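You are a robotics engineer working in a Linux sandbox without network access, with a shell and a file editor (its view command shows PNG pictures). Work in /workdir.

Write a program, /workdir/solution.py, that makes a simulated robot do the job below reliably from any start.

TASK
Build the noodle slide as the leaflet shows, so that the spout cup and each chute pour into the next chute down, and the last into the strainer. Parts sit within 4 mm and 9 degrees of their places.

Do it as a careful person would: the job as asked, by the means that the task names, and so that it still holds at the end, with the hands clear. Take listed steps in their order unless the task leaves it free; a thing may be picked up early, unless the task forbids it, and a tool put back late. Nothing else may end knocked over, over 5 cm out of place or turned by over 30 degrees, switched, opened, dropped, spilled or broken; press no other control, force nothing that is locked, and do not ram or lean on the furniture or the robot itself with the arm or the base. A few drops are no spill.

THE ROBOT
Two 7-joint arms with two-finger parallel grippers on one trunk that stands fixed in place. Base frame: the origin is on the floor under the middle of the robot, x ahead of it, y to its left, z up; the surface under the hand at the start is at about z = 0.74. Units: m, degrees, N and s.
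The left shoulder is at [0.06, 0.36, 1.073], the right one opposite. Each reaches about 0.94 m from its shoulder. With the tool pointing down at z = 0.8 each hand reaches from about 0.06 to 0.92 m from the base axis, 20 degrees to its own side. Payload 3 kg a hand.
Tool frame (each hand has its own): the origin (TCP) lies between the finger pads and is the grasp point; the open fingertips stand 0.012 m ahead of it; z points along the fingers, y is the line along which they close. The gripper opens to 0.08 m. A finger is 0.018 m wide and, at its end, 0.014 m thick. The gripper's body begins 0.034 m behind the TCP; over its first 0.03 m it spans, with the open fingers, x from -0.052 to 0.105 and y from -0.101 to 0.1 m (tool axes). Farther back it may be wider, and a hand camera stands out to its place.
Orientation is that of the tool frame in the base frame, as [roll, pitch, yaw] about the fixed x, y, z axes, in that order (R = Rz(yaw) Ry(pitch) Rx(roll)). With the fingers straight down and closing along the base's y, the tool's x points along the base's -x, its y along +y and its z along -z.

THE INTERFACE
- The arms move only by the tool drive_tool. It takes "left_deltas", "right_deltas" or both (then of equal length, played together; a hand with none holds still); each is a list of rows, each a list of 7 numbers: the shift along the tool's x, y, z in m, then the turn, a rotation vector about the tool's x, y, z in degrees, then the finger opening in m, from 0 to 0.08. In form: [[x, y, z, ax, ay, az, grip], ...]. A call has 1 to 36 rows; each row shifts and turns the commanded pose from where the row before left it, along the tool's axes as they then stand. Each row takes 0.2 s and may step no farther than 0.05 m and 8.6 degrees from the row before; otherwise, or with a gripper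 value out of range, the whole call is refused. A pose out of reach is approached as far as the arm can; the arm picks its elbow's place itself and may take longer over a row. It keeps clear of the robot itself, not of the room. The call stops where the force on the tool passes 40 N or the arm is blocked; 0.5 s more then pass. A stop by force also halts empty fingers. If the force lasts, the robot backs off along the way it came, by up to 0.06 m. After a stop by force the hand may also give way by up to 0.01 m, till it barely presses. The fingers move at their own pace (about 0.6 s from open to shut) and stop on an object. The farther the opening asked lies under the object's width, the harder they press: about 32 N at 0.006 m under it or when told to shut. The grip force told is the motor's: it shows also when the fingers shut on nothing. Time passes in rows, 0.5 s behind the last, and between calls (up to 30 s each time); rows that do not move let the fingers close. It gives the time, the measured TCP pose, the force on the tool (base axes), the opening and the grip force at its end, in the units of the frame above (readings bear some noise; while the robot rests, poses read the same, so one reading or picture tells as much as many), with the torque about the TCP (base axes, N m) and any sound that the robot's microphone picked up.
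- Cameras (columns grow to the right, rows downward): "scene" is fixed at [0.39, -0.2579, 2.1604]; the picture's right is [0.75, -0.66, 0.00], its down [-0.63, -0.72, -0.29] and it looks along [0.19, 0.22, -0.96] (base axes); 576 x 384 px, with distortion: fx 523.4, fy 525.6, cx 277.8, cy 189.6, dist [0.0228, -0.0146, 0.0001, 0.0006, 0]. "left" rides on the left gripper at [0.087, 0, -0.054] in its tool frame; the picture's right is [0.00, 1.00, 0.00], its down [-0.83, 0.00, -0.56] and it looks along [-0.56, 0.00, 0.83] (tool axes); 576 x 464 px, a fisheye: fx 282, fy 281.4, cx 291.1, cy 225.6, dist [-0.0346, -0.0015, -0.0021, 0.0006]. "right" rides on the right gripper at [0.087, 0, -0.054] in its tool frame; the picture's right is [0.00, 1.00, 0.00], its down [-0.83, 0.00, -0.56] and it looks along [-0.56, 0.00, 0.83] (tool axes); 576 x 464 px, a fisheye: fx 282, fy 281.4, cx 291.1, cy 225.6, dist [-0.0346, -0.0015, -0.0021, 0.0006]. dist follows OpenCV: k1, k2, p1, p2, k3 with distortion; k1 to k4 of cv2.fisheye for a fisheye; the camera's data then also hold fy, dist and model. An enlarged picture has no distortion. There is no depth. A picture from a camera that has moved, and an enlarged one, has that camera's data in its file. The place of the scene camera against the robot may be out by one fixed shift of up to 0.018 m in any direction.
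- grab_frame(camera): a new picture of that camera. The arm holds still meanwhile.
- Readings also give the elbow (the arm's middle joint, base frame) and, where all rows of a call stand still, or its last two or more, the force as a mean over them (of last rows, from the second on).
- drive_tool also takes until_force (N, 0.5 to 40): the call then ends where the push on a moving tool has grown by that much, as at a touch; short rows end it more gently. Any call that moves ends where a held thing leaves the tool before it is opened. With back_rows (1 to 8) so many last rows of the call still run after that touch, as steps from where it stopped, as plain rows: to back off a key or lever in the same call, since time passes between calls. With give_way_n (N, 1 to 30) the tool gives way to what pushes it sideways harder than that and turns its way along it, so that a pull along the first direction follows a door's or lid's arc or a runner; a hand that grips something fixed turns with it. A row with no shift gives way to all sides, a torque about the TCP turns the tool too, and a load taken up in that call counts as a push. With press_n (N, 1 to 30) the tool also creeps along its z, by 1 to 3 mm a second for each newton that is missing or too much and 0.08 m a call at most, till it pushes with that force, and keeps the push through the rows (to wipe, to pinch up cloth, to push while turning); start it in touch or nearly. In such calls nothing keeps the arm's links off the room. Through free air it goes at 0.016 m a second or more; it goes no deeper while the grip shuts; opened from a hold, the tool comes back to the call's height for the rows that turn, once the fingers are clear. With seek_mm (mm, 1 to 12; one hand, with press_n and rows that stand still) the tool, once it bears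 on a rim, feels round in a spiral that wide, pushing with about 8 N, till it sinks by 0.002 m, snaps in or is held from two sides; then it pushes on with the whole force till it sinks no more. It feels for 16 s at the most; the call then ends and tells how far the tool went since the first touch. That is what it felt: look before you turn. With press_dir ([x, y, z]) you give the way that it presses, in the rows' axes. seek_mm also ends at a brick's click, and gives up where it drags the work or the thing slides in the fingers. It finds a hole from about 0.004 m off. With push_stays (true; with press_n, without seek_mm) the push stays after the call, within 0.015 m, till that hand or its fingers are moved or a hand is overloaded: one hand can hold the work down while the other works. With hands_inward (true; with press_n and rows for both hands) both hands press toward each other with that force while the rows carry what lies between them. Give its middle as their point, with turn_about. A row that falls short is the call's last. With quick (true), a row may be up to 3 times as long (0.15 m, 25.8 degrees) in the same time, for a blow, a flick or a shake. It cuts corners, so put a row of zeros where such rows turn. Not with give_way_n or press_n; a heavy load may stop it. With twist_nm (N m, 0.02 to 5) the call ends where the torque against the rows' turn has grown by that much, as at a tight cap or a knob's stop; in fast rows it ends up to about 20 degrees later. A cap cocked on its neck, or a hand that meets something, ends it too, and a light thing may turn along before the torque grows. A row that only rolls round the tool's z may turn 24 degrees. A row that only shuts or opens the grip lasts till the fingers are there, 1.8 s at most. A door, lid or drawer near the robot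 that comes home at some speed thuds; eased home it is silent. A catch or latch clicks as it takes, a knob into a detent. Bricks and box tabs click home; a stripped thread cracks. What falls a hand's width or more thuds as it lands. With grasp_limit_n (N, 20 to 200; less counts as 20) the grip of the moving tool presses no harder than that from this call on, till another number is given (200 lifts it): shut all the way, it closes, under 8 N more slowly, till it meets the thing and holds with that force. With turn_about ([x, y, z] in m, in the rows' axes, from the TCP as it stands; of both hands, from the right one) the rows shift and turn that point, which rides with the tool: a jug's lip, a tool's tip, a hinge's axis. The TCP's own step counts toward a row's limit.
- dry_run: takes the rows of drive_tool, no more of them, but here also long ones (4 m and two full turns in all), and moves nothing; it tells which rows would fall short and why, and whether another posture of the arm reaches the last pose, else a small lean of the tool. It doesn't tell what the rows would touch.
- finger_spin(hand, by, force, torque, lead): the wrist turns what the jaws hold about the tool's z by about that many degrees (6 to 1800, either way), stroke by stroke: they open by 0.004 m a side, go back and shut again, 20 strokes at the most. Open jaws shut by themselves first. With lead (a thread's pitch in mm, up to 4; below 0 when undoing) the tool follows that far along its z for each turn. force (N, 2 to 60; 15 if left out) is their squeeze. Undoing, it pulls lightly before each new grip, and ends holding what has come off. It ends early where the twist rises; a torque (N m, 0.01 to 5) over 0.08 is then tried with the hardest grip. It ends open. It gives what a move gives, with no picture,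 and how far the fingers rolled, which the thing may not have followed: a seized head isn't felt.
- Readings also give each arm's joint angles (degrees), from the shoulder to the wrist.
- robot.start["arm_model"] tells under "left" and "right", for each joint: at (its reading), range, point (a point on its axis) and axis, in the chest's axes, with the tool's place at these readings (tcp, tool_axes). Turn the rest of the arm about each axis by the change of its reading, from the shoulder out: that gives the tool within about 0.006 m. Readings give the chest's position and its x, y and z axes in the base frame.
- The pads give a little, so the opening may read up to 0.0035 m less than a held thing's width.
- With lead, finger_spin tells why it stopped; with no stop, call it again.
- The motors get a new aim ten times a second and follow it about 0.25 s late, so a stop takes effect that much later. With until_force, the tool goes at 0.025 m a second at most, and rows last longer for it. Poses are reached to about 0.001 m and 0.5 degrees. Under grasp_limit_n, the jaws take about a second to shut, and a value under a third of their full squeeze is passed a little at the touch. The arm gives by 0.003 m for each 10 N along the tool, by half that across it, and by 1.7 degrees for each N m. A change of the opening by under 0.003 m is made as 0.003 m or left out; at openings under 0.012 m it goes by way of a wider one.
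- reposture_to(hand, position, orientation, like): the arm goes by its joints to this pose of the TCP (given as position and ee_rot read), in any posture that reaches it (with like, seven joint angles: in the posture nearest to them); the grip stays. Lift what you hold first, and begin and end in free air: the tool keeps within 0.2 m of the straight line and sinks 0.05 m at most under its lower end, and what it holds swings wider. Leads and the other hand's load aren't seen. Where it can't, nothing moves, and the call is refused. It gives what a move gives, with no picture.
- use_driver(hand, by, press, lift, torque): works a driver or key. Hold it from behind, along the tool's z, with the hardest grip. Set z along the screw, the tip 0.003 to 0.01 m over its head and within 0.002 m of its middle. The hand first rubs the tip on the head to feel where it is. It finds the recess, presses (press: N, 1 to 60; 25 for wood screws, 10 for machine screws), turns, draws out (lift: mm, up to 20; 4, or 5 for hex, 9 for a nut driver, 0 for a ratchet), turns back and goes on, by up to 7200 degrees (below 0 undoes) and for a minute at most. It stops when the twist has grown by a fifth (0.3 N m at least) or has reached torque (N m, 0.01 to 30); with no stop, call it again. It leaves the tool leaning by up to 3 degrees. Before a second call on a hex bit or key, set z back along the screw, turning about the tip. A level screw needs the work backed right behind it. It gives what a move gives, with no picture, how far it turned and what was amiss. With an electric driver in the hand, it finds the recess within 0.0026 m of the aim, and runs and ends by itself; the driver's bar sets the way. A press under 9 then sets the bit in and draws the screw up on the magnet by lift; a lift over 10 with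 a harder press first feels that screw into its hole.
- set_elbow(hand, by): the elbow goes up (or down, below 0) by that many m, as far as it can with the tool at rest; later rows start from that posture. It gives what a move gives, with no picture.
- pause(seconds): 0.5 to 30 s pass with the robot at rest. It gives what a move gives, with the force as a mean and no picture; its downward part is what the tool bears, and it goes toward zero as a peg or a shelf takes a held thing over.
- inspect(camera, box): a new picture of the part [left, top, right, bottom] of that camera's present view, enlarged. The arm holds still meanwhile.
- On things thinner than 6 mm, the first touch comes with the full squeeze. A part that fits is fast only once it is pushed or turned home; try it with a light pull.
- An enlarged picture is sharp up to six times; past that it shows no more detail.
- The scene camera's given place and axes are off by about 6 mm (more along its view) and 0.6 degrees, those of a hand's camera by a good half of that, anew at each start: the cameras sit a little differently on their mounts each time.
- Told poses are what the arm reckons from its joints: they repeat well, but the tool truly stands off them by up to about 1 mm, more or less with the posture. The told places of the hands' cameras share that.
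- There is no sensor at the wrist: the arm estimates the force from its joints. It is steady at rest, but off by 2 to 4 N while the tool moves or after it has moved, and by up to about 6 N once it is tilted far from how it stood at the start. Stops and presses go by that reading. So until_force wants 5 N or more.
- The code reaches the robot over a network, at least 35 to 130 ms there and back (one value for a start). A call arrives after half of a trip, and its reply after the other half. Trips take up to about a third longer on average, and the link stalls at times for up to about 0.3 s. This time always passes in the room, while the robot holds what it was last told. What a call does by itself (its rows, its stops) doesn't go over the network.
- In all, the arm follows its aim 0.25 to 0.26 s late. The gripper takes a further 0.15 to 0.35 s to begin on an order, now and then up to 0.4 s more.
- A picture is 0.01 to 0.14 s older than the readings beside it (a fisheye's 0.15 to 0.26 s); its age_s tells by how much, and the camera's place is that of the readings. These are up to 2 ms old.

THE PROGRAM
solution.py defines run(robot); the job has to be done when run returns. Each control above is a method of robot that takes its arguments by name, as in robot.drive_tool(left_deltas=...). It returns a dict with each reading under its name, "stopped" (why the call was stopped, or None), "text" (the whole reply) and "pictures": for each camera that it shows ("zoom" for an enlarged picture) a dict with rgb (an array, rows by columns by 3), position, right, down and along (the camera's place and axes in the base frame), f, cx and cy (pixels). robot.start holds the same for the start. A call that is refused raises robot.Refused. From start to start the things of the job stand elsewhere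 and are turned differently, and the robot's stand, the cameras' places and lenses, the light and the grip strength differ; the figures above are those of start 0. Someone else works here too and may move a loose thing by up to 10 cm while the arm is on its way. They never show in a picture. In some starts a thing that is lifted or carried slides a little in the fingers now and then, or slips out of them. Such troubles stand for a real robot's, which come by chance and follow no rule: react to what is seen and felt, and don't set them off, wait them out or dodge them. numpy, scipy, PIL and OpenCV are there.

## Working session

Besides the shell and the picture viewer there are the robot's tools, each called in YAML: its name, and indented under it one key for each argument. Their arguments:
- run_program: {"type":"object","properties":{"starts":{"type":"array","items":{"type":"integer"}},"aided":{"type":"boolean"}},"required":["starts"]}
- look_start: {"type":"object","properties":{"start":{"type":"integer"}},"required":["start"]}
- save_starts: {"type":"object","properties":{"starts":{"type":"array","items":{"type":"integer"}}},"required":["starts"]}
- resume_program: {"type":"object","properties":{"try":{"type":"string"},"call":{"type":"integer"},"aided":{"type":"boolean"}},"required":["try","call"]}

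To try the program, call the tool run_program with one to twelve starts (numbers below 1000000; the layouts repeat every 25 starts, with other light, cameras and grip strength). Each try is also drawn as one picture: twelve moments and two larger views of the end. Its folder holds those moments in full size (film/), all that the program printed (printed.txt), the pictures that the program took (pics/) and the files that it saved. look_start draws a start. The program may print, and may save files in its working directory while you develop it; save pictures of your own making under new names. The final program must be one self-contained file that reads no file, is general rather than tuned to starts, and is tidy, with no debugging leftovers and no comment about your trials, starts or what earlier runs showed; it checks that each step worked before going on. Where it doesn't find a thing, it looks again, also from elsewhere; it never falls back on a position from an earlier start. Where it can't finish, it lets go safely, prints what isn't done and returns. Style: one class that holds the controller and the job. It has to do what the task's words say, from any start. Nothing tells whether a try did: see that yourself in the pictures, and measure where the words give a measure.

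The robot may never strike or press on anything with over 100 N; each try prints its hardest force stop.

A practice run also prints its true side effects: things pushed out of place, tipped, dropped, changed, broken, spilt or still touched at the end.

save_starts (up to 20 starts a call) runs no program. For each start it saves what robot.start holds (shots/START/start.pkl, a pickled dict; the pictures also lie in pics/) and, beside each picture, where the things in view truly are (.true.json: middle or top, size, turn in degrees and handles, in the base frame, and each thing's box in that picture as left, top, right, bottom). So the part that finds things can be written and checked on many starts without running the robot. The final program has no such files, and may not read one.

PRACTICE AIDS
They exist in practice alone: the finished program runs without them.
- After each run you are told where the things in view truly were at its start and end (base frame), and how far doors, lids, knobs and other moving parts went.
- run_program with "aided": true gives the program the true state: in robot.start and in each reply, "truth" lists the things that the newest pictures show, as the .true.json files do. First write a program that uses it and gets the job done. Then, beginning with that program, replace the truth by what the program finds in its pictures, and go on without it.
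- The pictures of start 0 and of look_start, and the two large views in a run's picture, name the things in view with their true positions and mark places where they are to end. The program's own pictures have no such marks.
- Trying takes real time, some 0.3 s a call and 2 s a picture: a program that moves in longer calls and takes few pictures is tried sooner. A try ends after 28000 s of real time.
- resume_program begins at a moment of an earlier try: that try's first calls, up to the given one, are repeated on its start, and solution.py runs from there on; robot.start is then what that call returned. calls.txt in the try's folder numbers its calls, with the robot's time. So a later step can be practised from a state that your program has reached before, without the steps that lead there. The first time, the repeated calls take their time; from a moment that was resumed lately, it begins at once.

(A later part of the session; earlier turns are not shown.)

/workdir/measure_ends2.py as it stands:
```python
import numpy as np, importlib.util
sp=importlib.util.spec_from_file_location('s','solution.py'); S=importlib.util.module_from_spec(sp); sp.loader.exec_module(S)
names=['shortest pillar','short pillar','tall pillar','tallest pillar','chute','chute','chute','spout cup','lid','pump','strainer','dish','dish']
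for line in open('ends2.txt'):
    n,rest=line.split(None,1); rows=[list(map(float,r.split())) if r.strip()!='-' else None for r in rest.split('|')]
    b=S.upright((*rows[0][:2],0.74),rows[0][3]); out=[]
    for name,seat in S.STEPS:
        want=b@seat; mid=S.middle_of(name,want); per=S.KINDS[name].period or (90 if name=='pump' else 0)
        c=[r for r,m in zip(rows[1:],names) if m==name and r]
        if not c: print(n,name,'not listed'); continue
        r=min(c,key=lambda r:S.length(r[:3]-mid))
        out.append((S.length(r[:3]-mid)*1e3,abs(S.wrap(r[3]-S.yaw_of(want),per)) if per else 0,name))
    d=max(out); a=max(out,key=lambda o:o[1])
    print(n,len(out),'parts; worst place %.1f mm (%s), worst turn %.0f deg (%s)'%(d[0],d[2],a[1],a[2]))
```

```bash
cd /workdir && cp ends2.txt ends2_v2.txt && cat > ends2.txt <<'E'
4000 .623 .011 .756 -91 | .547 -.025 .777 -92 | .629 -.08 .801 -92 | .689 .004 .826 -92 | .692 .114 .844 -2 | .547 -.027 .813 88 | .63 -.08 .862 178 | .688 .006 .911 -92 | .692 .102 .953 -92 | .692 .115 .989 -44 | .63 .121 .779 89 | .561 .07 .766 146 | .636 .049 .777 -156 | .618 -.015 .777 12
4001 .622 .06 .756 -91 | .546 .024 .777 -91 | .628 -.03 .801 -91 | .688 .054 .826 -91 | .69 .164 .844 -91 | .546 .021 .813 89 | .63 -.031 .862 179 | .688 .055 .911 -91 | .689 .151 .953 -92 | .689 .163 .989 61 | .628 .17 .779 -93 | .56 .119 .766 -127 | .635 .097 .777 164 | .618 .033 .777 84
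4002 .635 .013 .756 -87 | .562 -.029 .777 -87 | .648 -.076 .801 -87 | .701 .011 .826 -87 | .696 .121 .844 2 | .562 -.031 .813 93 | .649 -.076 .862 -177 | .701 .013 .911 -88 | .697 .109 .953 -89 | .697 .122 .989 -177 | .634 .123 .779 -90 | .568 .069 .766 -13 | .645 .051 .777 -1 | .632 -.013 .777 119
4004 .645 -.074 .756 -87 | .572 -.116 .777 -87 | .658 -.164 .801 -177 | .711 -.076 .826 -176 | .705 .034 .844 4 | .572 -.118 .813 93 | .66 -.164 .862 -177 | .711 -.075 .911 -87 | .706 .022 .953 -87 | .705 .035 .989 94 | .643 .036 .779 -179 | .578 -.02 .766 69 | .655 -.035 .777 174 | .642 -.1 .777 143
4005 .649 -.114 .756 -94 | .572 -.146 .777 -94 | .651 -.204 .801 176 | .715 -.124 .826 176 | .722 -.014 .844 85 | .572 -.147 .813 86 | .653 -.204 .862 176 | .715 -.122 .911 -94 | .722 -.027 .953 -95 | .723 -.014 .989 -56 | .661 -.004 .779 175 | .59 -.051 .766 -174 | .663 -.077 .777 -109 | .643 -.139 .777 -167
4009 .639 .014 .756 -91 | .563 -.022 .777 -91 | .645 -.076 .801 -91 | .705 .008 .826 -91 | .707 .118 .844 -1 | .563 -.024 .813 89 | .646 -.076 .862 179 | .705 .009 .911 -92 | .706 .106 .953 -93 | .706 .119 .989 144 | .645 .125 .779 -91 | .576 .074 .766 100 | .651 .053 .777 61 | .634 -.012 .777 48
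4010 .715 -.096 .756 177 | .681 -.02 .777 177 | .625 -.1 .801 177 | .707 -.162 .826 178 | .817 -.167 .844 87 | .68 -.02 .813 -3 | .625 -.101 .862 87 | .709 -.162 .911 177 | .805 -.166 .953 178 | .817 -.166 .989 -149 | .825 -.105 .779 88 | .776 -.035 .766 -102 | .753 -.109 .777 149 | .689 -.09 .777 -24
E
python3 measure_ends2.py
```

```text
4000 13 parts; worst place 1.8 mm (tallest pillar), worst turn 1 deg (shortest pillar)
4001 13 parts; worst place 1.2 mm (dish), worst turn 2 deg (pump)
4002 13 parts; worst place 1.9 mm (lid), worst turn 3 deg (pump)
4004 13 parts; worst place 1.1 mm (chute), worst turn 2 deg (pump)
4005 13 parts; worst place 1.3 mm (chute), worst turn 1 deg (pump)
4009 13 parts; worst place 1.3 mm (dish), worst turn 2 deg (spout cup)
4010 13 parts; worst place 1.4 mm (lid), worst turn 1 deg (pump)
```

View /workdir/runs/070_start4009/film.png

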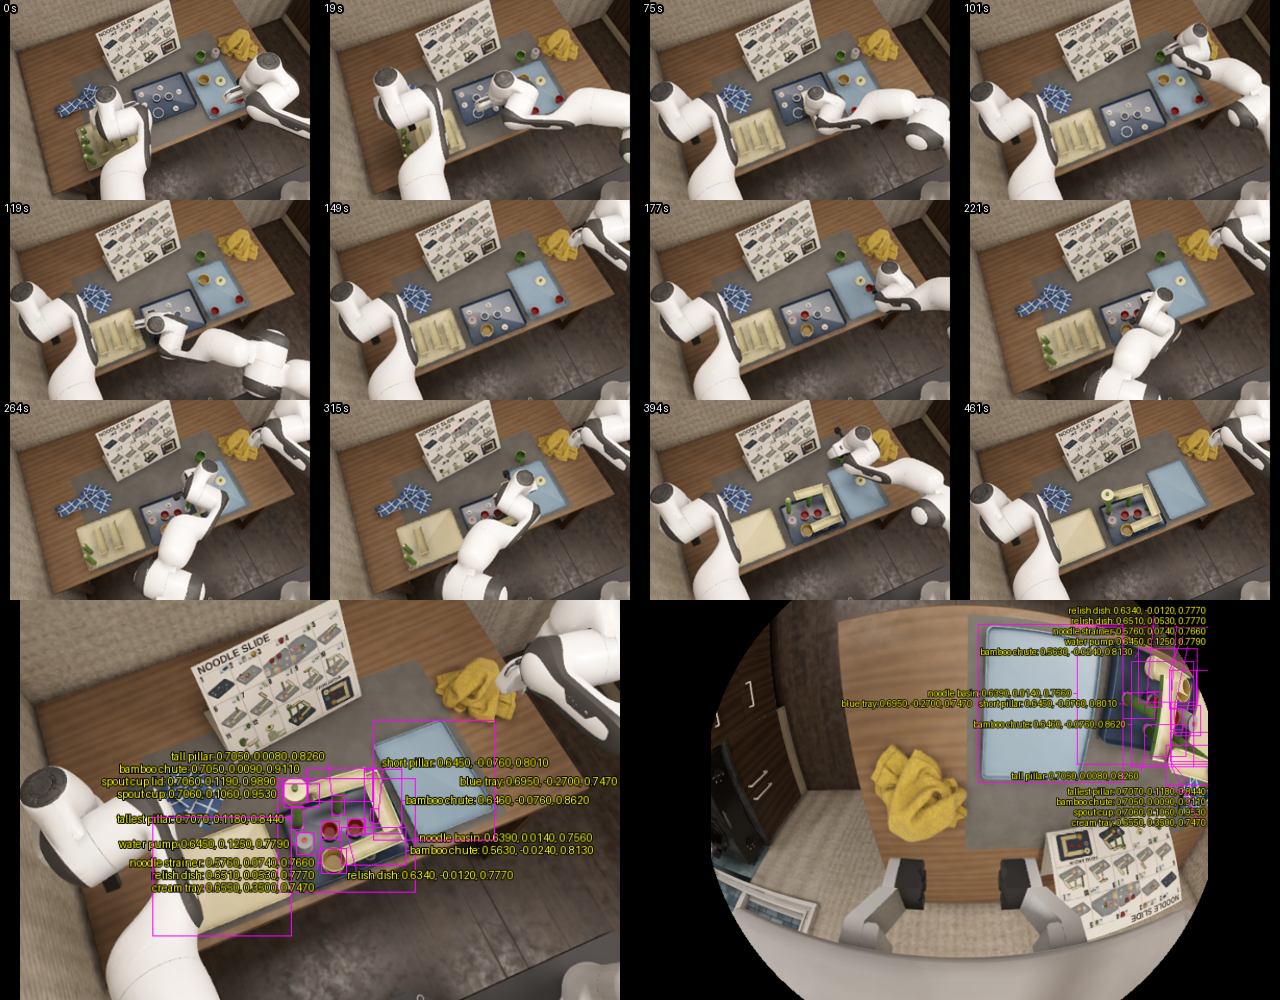

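run_program:
  starts: [4011,4012,4013,4014,4015,4017,4021]
  aided: false

```text
start 4011: the program ran to its end; ended at 533 s after 244 calls; force stops 0; side effects: none; picture: runs/071_start4011/film.png
truly, at the start (base frame, m): noodle basin middle [0.785, -0.08, 0.756], turned -90.0 degrees; shortest pillar middle [0.798, 0.36, 0.769], turned -3.0 degrees; short pillar middle [0.742, 0.363, 0.793], turned -3.0 degrees; tall pillar middle [0.686, 0.366, 0.818], turned -3.0 degrees; tallest pillar middle [0.63, 0.37, 0.836], turned -3.0 degrees; bamboo chute middle [0.665, 0.147, 0.77], turned -5.0 degrees; bamboo chute middle [0.704, 0.22, 0.77], turned -3.0 degrees; bamboo chute middle [0.708, 0.296, 0.77], turned -3.0 degrees; spout cup middle [0.932, -0.296, 0.771], turned 64.0 degrees; spout cup lid middle [0.74, -0.425, 0.756], turned 180.0 degrees; water pump middle [0.923, -0.463, 0.768], turned 128.0 degrees; noodle strainer middle [0.761, -0.313, 0.764], turned 35.0 degrees; relish dish middle [0.652, -0.356, 0.757], turned 52.0 degrees; relish dish middle [0.636, -0.453, 0.757], turned -117.0 degrees; blue tray middle [0.745, -0.37, 0.747], turned -90.0 degrees; cream tray middle [0.707, 0.25, 0.747], turned -3.0 degrees
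truly, at the end (base frame, m): noodle basin middle [0.681, -0.079, 0.756], turned -90.0 degrees; short pillar middle [0.689, -0.169, 0.801], turned 180.0 degrees; tall pillar middle [0.747, -0.084, 0.826], turned 180.0 degrees; tallest pillar middle [0.746, 0.026, 0.844], turned -90.0 degrees; bamboo chute middle [0.606, -0.119, 0.813], turned 91.0 degrees; bamboo chute middle [0.691, -0.169, 0.862], turned -180.0 degrees; bamboo chute middle [0.747, -0.082, 0.911], turned -90.0 degrees; spout cup middle [0.747, 0.013, 0.953], turned -89.0 degrees; spout cup lid middle [0.747, 0.025, 0.989], turned -1.0 degrees; water pump middle [0.685, 0.031, 0.779], turned 89.0 degrees; noodle strainer middle [0.618, -0.02, 0.766], turned 47.0 degrees; relish dish middle [0.693, -0.041, 0.777], turned 45.0 degrees; relish dish middle [0.677, -0.106, 0.777], turned 22.0 degrees; cream tray middle [0.707, 0.25, 0.747], turned -3.0 degrees; blue tray middle [0.745, -0.37, 0.747], turned -90.0 degrees; yellow t-shirt middle [0.935, -0.608, 0.772], its own corners (two of the hem, then the upper outer ends) [[0.929, -0.529, 0.741], [0.938, -0.602, 0.741], [0.836, -0.657, 0.741], [1.011, -0.554, 0.741]], the middle of its top edge [0.911, -0.692, 0.745], 20% lying open
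Trouble: the dish isn't where it was.
The noodle slide is built.

start 4012: the program ran to its end; ended at 1574 s after 587 calls; force stops 0; side effects: none; picture: runs/071_start4012/film.png
truly, at the start (base frame, m): noodle basin middle [0.752, 0.081, 0.756], turned -94.0 degrees; shortest pillar middle [0.728, 0.536, 0.769], turned 3.0 degrees; short pillar middle [0.672, 0.533, 0.793], turned 3.0 degrees; tall pillar middle [0.616, 0.529, 0.818], turned 3.0 degrees; tallest pillar middle [0.56, 0.526, 0.836], turned 3.0 degrees; bamboo chute middle [0.655, 0.31, 0.77], turned 3.0 degrees; bamboo chute middle [0.651, 0.386, 0.77], turned 3.0 degrees; bamboo chute middle [0.646, 0.462, 0.77], turned 3.0 degrees; spout cup middle [0.804, -0.179, 0.775], turned 58.0 degrees; spout cup lid middle [0.699, -0.294, 0.756], turned -176.0 degrees; water pump middle [0.796, -0.275, 0.771], turned 85.0 degrees; noodle strainer middle [0.674, -0.16, 0.764], turned -12.0 degrees; relish dish middle [0.597, -0.201, 0.757], turned -176.0 degrees; relish dish middle [0.602, -0.312, 0.757], turned -139.0 degrees; blue tray middle [0.7, -0.239, 0.747], turned -86.0 degrees; cream tray middle [0.651, 0.416, 0.747], turned 3.0 degrees
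truly, at the end (base frame, m): noodle basin middle [0.634, 0.04, 0.756], turned -94.0 degrees; shortest pillar middle [0.728, 0.536, 0.769], turned 3.0 degrees; short pillar middle [0.672, 0.533, 0.793], turned 3.0 degrees; tall pillar middle [0.616, 0.529, 0.818], turned 3.0 degrees; tallest pillar middle [0.56, 0.526, 0.836], turned 3.0 degrees; bamboo chute middle [0.655, 0.31, 0.77], turned 3.0 degrees; bamboo chute middle [0.651, 0.386, 0.77], turned 3.0 degrees; bamboo chute middle [0.646, 0.462, 0.77], turned 3.0 degrees; spout cup middle [0.804, -0.179, 0.775], turned 58.0 degrees; spout cup lid middle [0.611, -0.318, 0.756], turned -164.0 degrees; water pump middle [0.725, -0.287, 0.771], turned 130.0 degrees; noodle strainer middle [0.674, -0.16, 0.764], turned -12.0 degrees; relish dish middle [0.597, -0.201, 0.757], turned -176.0 degrees; relish dish middle [0.577, -0.336, 0.763], turned 168.0 degrees; blue tray middle [0.7, -0.239, 0.747], turned -86.0 degrees; cream tray middle [0.651, 0.416, 0.747], turned 3.0 degrees
Trouble: the pump slipped out of the fingers.
Trouble: the lid isn't where it was.
Trouble: the lid isn't to be seen.
Not done: pump, strainer, dish, dish, shortest pillar, chute, short pillar, chute, tall pillar, chute, tallest pillar, spout cup, lid

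start 4013: the program ran to its end; ended at 456 s after 206 calls; force stops 0; side effects: none; picture: runs/071_start4013/film.png
truly, at the start (base frame, m): noodle basin middle [0.743, -0.119, 0.756], turned -93.0 degrees; shortest pillar middle [0.722, 0.327, 0.769], turned 0.0 degrees; short pillar middle [0.666, 0.327, 0.793], turned 0.0 degrees; tall pillar middle [0.61, 0.327, 0.818], turned 0.0 degrees; tallest pillar middle [0.554, 0.327, 0.836], turned 0.0 degrees; bamboo chute middle [0.594, 0.121, 0.771], turned -178.0 degrees; bamboo chute middle [0.636, 0.182, 0.77], turned 0.0 degrees; bamboo chute middle [0.636, 0.258, 0.77], turned 0.0 degrees; spout cup middle [0.81, -0.366, 0.775], turned -165.0 degrees; spout cup lid middle [0.662, -0.49, 0.756], turned -69.0 degrees; water pump middle [0.887, -0.514, 0.768], turned -61.0 degrees; noodle strainer middle [0.69, -0.375, 0.764], turned -180.0 degrees; relish dish middle [0.586, -0.397, 0.757], turned 74.0 degrees; relish dish middle [0.609, -0.331, 0.757], turned -2.0 degrees; cream tray middle [0.637, 0.212, 0.747], turned 0.0 degrees
truly, at the end (base frame, m): noodle basin middle [0.625, -0.118, 0.756], turned -93.0 degrees; shortest pillar middle [0.548, -0.152, 0.777], turned -93.0 degrees; short pillar middle [0.629, -0.209, 0.801], turned 177.0 degrees; tall pillar middle [0.691, -0.126, 0.826], turned 177.0 degrees; tallest pillar middle [0.697, -0.016, 0.844], turned -3.0 degrees; bamboo chute middle [0.548, -0.153, 0.813], turned 87.0 degrees; bamboo chute middle [0.631, -0.209, 0.862], turned 177.0 degrees; bamboo chute middle [0.691, -0.125, 0.911], turned -93.0 degrees; spout cup middle [0.696, -0.029, 0.953], turned -94.0 degrees; spout cup lid middle [0.697, -0.017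, 0.989], turned -163.0 degrees; water pump middle [0.635, -0.008, 0.779], turned 85.0 degrees; noodle strainer middle [0.565, -0.057, 0.766], turned -40.0 degrees; relish dish middle [0.62, -0.143, 0.777], turned 76.0 degrees; relish dish middle [0.638, -0.081, 0.777], turned -51.0 degrees; blue tray middle [0.695, -0.42, 0.747], turned -90.0 degrees; cream tray middle [0.637, 0.212, 0.747], turned 0.0 degrees
Trouble: the chute isn't where it was.
The noodle slide is built.

start 4014: the program ran to its end; ended at 603 s after 158 calls; force stops 0; side effects: none; picture: runs/071_start4014/film.png
truly, at the start (base frame, m): noodle basin middle [0.835, -0.036, 0.756], turned -94.0 degrees; shortest pillar middle [0.785, 0.423, 0.769], turned -2.0 degrees; short pillar middle [0.729, 0.425, 0.793], turned -2.0 degrees; tall pillar middle [0.673, 0.427, 0.818], turned -2.0 degrees; tallest pillar middle [0.617, 0.429, 0.836], turned -2.0 degrees; bamboo chute middle [0.691, 0.205, 0.77], turned -2.0 degrees; bamboo chute middle [0.694, 0.281, 0.77], turned -2.0 degrees; bamboo chute middle [0.697, 0.357, 0.77], turned -2.0 degrees; spout cup middle [0.845, -0.273, 0.775], turned -90.0 degrees; spout cup lid middle [0.716, -0.396, 0.756], turned -74.0 degrees; water pump middle [0.832, -0.373, 0.771], turned 172.0 degrees; noodle strainer middle [0.72, -0.284, 0.764], turned -92.0 degrees; relish dish middle [0.645, -0.275, 0.757], turned 180.0 degrees; relish dish middle [0.645, -0.365, 0.757], turned 180.0 degrees; cream tray middle [0.697, 0.311, 0.747], turned -2.0 degrees; blue tray middle [0.745, -0.32, 0.747], turned -90.0 degrees
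truly, at the end (base frame, m): noodle basin middle [0.899, -0.045, 0.756], turned -94.0 degrees; shortest pillar middle [0.785, 0.423, 0.769], turned -2.0 degrees; short pillar middle [0.729, 0.425, 0.793], turned -2.0 degrees; tall pillar middle [0.673, 0.427, 0.818], turned -2.0 degrees; tallest pillar middle [0.617, 0.429, 0.836], turned -2.0 degrees; bamboo chute middle [0.691, 0.205, 0.77], turned -2.0 degrees; bamboo chute middle [0.694, 0.281, 0.77], turned -2.0 degrees; bamboo chute middle [0.697, 0.357, 0.77], turned -2.0 degrees; spout cup middle [0.845, -0.273, 0.775], turned -90.0 degrees; spout cup lid middle [0.716, -0.396, 0.756], turned -74.0 degrees; water pump middle [0.832, -0.373, 0.771], turned 172.0 degrees; noodle strainer middle [0.72, -0.284, 0.764], turned -92.0 degrees; relish dish middle [0.645, -0.275, 0.757], turned 180.0 degrees; relish dish middle [0.645, -0.365, 0.757], turned 180.0 degrees; cream tray middle [0.697, 0.311, 0.747], turned -2.0 degrees; blue tray middle [0.745, -0.32, 0.747], turned -90.0 degrees
Trouble: the basin isn't where it was.
Trouble: there is no way to bring the pump to its seat.
Not done: pump, strainer, dish, dish, shortest pillar, chute, short pillar, chute, tall pillar, chute, tallest pillar, spout cup, lid

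start 4015: the program ran to its end; ended at 416 s after 210 calls; force stops 0; side effects: none; picture: runs/071_start4015/film.png
truly, at the start (base frame, m): noodle basin middle [0.78, 0.042, 0.756], turned -171.0 degrees; shortest pillar middle [0.723, 0.485, 0.769], turned 1.0 degrees; short pillar middle [0.667, 0.484, 0.793], turned 1.0 degrees; tall pillar middle [0.611, 0.483, 0.818], turned 1.0 degrees; tallest pillar middle [0.555, 0.481, 0.836], turned 1.0 degrees; bamboo chute middle [0.589, 0.274, 0.77], turned -1.0 degrees; bamboo chute middle [0.641, 0.338, 0.77], turned 1.0 degrees; bamboo chute middle [0.583, 0.4, 0.77], turned -178.0 degrees; spout cup middle [0.881, -0.233, 0.771], turned 85.0 degrees; spout cup lid middle [0.62, -0.355, 0.756], turned 165.0 degrees; water pump middle [0.807, -0.346, 0.771], turned 35.0 degrees; noodle strainer middle [0.725, -0.246, 0.764], turned -160.0 degrees; relish dish middle [0.59, -0.204, 0.757], turned 28.0 degrees; relish dish middle [0.606, -0.283, 0.757], turned 90.0 degrees; cream tray middle [0.642, 0.368, 0.747], turned 1.0 degrees; blue tray middle [0.686, -0.281, 0.747], turned -85.0 degrees
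truly, at the end (base frame, m): noodle basin middle [0.67, 0.003, 0.756], turned -171.0 degrees; shortest pillar middle [0.621, 0.071, 0.777], turned -81.0 degrees; short pillar middle [0.582, -0.02, 0.801], turned -171.0 degrees; tall pillar middle [0.676, -0.063, 0.826], turned -171.0 degrees; tallest pillar middle [0.785, -0.046, 0.844], turned -170.0 degrees; bamboo chute middle [0.62, 0.07, 0.813], turned 10.0 degrees; bamboo chute middle [0.583, -0.022, 0.862], turned 100.0 degrees; bamboo chute middle [0.677, -0.063, 0.911], turned -171.0 degrees; spout cup middle [0.773, -0.048, 0.953], turned -170.0 degrees; spout cup lid middle [0.785, -0.046, 0.989], turned 10.0 degrees; water pump middle [0.78, 0.016, 0.779], turned 10.0 degrees; noodle strainer middle [0.717, 0.075, 0.766], turned -34.0 degrees; relish dish middle [0.709, -0.003, 0.777], turned -56.0 degrees; relish dish middle [0.644, 0.002, 0.777], turned 89.0 degrees; blue tray middle [0.686, -0.281, 0.747], turned -85.0 degrees; cream tray middle [0.642, 0.368, 0.747], turned 1.0 degrees
The noodle slide is built.

start 4017: the program ran to its end; ended at 433 s after 213 calls; force stops 0; side effects: none; picture: runs/071_start4017/film.png
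truly, at the start (base frame, m): noodle basin middle [0.778, 0.029, 0.756], turned -99.0 degrees; shortest pillar middle [0.745, 0.48, 0.769], turned -2.0 degrees; short pillar middle [0.689, 0.482, 0.793], turned -2.0 degrees; tall pillar middle [0.633, 0.484, 0.818], turned -2.0 degrees; tallest pillar middle [0.577, 0.487, 0.836], turned -2.0 degrees; bamboo chute middle [0.611, 0.273, 0.77], turned -1.0 degrees; bamboo chute middle [0.653, 0.338, 0.77], turned -2.0 degrees; bamboo chute middle [0.623, 0.413, 0.77], turned -10.0 degrees; spout cup middle [0.889, -0.229, 0.771], turned -90.0 degrees; spout cup lid middle [0.687, -0.329, 0.756], turned 179.0 degrees; water pump middle [0.805, -0.353, 0.771], turned -122.0 degrees; noodle strainer middle [0.727, -0.201, 0.764], turned 64.0 degrees; relish dish middle [0.581, -0.191, 0.757], turned -61.0 degrees; relish dish middle [0.592, -0.317, 0.757], turned 179.0 degrees; cream tray middle [0.656, 0.368, 0.747], turned -2.0 degrees; blue tray middle [0.693, -0.274, 0.747], turned -91.0 degrees
truly, at the end (base frame, m): noodle basin middle [0.65, 0.009, 0.756], turned -99.0 degrees; shortest pillar middle [0.571, -0.018, 0.777], turned -99.0 degrees; short pillar middle [0.645, -0.081, 0.801], turned -98.0 degrees; tall pillar middle [0.715, -0.006, 0.826], turned -99.0 degrees; tallest pillar middle [0.732, 0.103, 0.844], turned -99.0 degrees; bamboo chute middle [0.571, -0.02, 0.813], turned 81.0 degrees; bamboo chute middle [0.647, -0.082, 0.862], turned 172.0 degrees; bamboo chute middle [0.715, -0.005, 0.911], turned -99.0 degrees; spout cup middle [0.73, 0.091, 0.953], turned -100.0 degrees; spout cup lid middle [0.733, 0.104, 0.989], turned 86.0 degrees; water pump middle [0.671, 0.117, 0.779], turned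 -12.0 degrees; noodle strainer middle [0.595, 0.077, 0.766], turned 57.0 degrees; relish dish middle [0.668, 0.045, 0.777], turned 60.0 degrees; relish dish middle [0.643, -0.016, 0.777], turned 131.0 degrees; cream tray middle [0.656, 0.368, 0.747], turned -2.0 degrees; blue tray middle [0.693, -0.274, 0.747], turned -91.0 degrees
The noodle slide is built.

start 4021: the program ran to its end; ended at 479 s after 225 calls; force stops 0; side effects: none; picture: runs/071_start4021/film.png
truly, at the start (base frame, m): noodle basin middle [0.805, 0.024, 0.756], turned -92.0 degrees; shortest pillar middle [0.789, 0.465, 0.769], turned 0.0 degrees; short pillar middle [0.733, 0.465, 0.793], turned 0.0 degrees; tall pillar middle [0.677, 0.465, 0.818], turned 0.0 degrees; tallest pillar middle [0.621, 0.465, 0.836], turned 0.0 degrees; bamboo chute middle [0.703, 0.244, 0.77], turned 0.0 degrees; bamboo chute middle [0.659, 0.324, 0.77], turned 1.0 degrees; bamboo chute middle [0.683, 0.396, 0.77], turned -171.0 degrees; spout cup middle [0.911, -0.198, 0.771], turned 107.0 degrees; spout cup lid middle [0.74, -0.325, 0.756], turned 180.0 degrees; water pump middle [0.858, -0.352, 0.771], turned 137.0 degrees; noodle strainer middle [0.769, -0.242, 0.764], turned -121.0 degrees; relish dish middle [0.669, -0.183, 0.757], turned 109.0 degrees; relish dish middle [0.645, -0.315, 0.757], turned 180.0 degrees; blue tray middle [0.745, -0.27, 0.747], turned -90.0 degrees
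truly, at the end (base frame, m): noodle basin middle [0.692, 0.023, 0.756], turned -92.0 degrees; shortest pillar middle [0.616, -0.013, 0.777], turned -92.0 degrees; short pillar middle [0.696, -0.068, 0.801], turned 178.0 degrees; tall pillar middle [0.758, 0.015, 0.826], turned 177.0 degrees; tallest pillar middle [0.762, 0.125, 0.844], turned -2.0 degrees; bamboo chute middle [0.616, -0.014, 0.813], turned 88.0 degrees; bamboo chute middle [0.697, -0.068, 0.862], turned 177.0 degrees; bamboo chute middle [0.757, 0.017, 0.911], turned -92.0 degrees; spout cup middle [0.762, 0.113, 0.953], turned -91.0 degrees; spout cup lid middle [0.762, 0.126, 0.989], turned -48.0 degrees; water pump middle [0.7, 0.132, 0.779], turned 174.0 degrees; noodle strainer middle [0.63, 0.083, 0.766], turned 139.0 degrees; relish dish middle [0.706, 0.06, 0.777], turned 179.0 degrees; relish dish middle [0.687, -0.003, 0.777], turned 153.0 degrees; cream tray middle [0.705, 0.35, 0.747], turned 0.0 degrees; blue tray middle [0.745, -0.27, 0.747], turned -90.0 degrees
The noodle slide is built.
```

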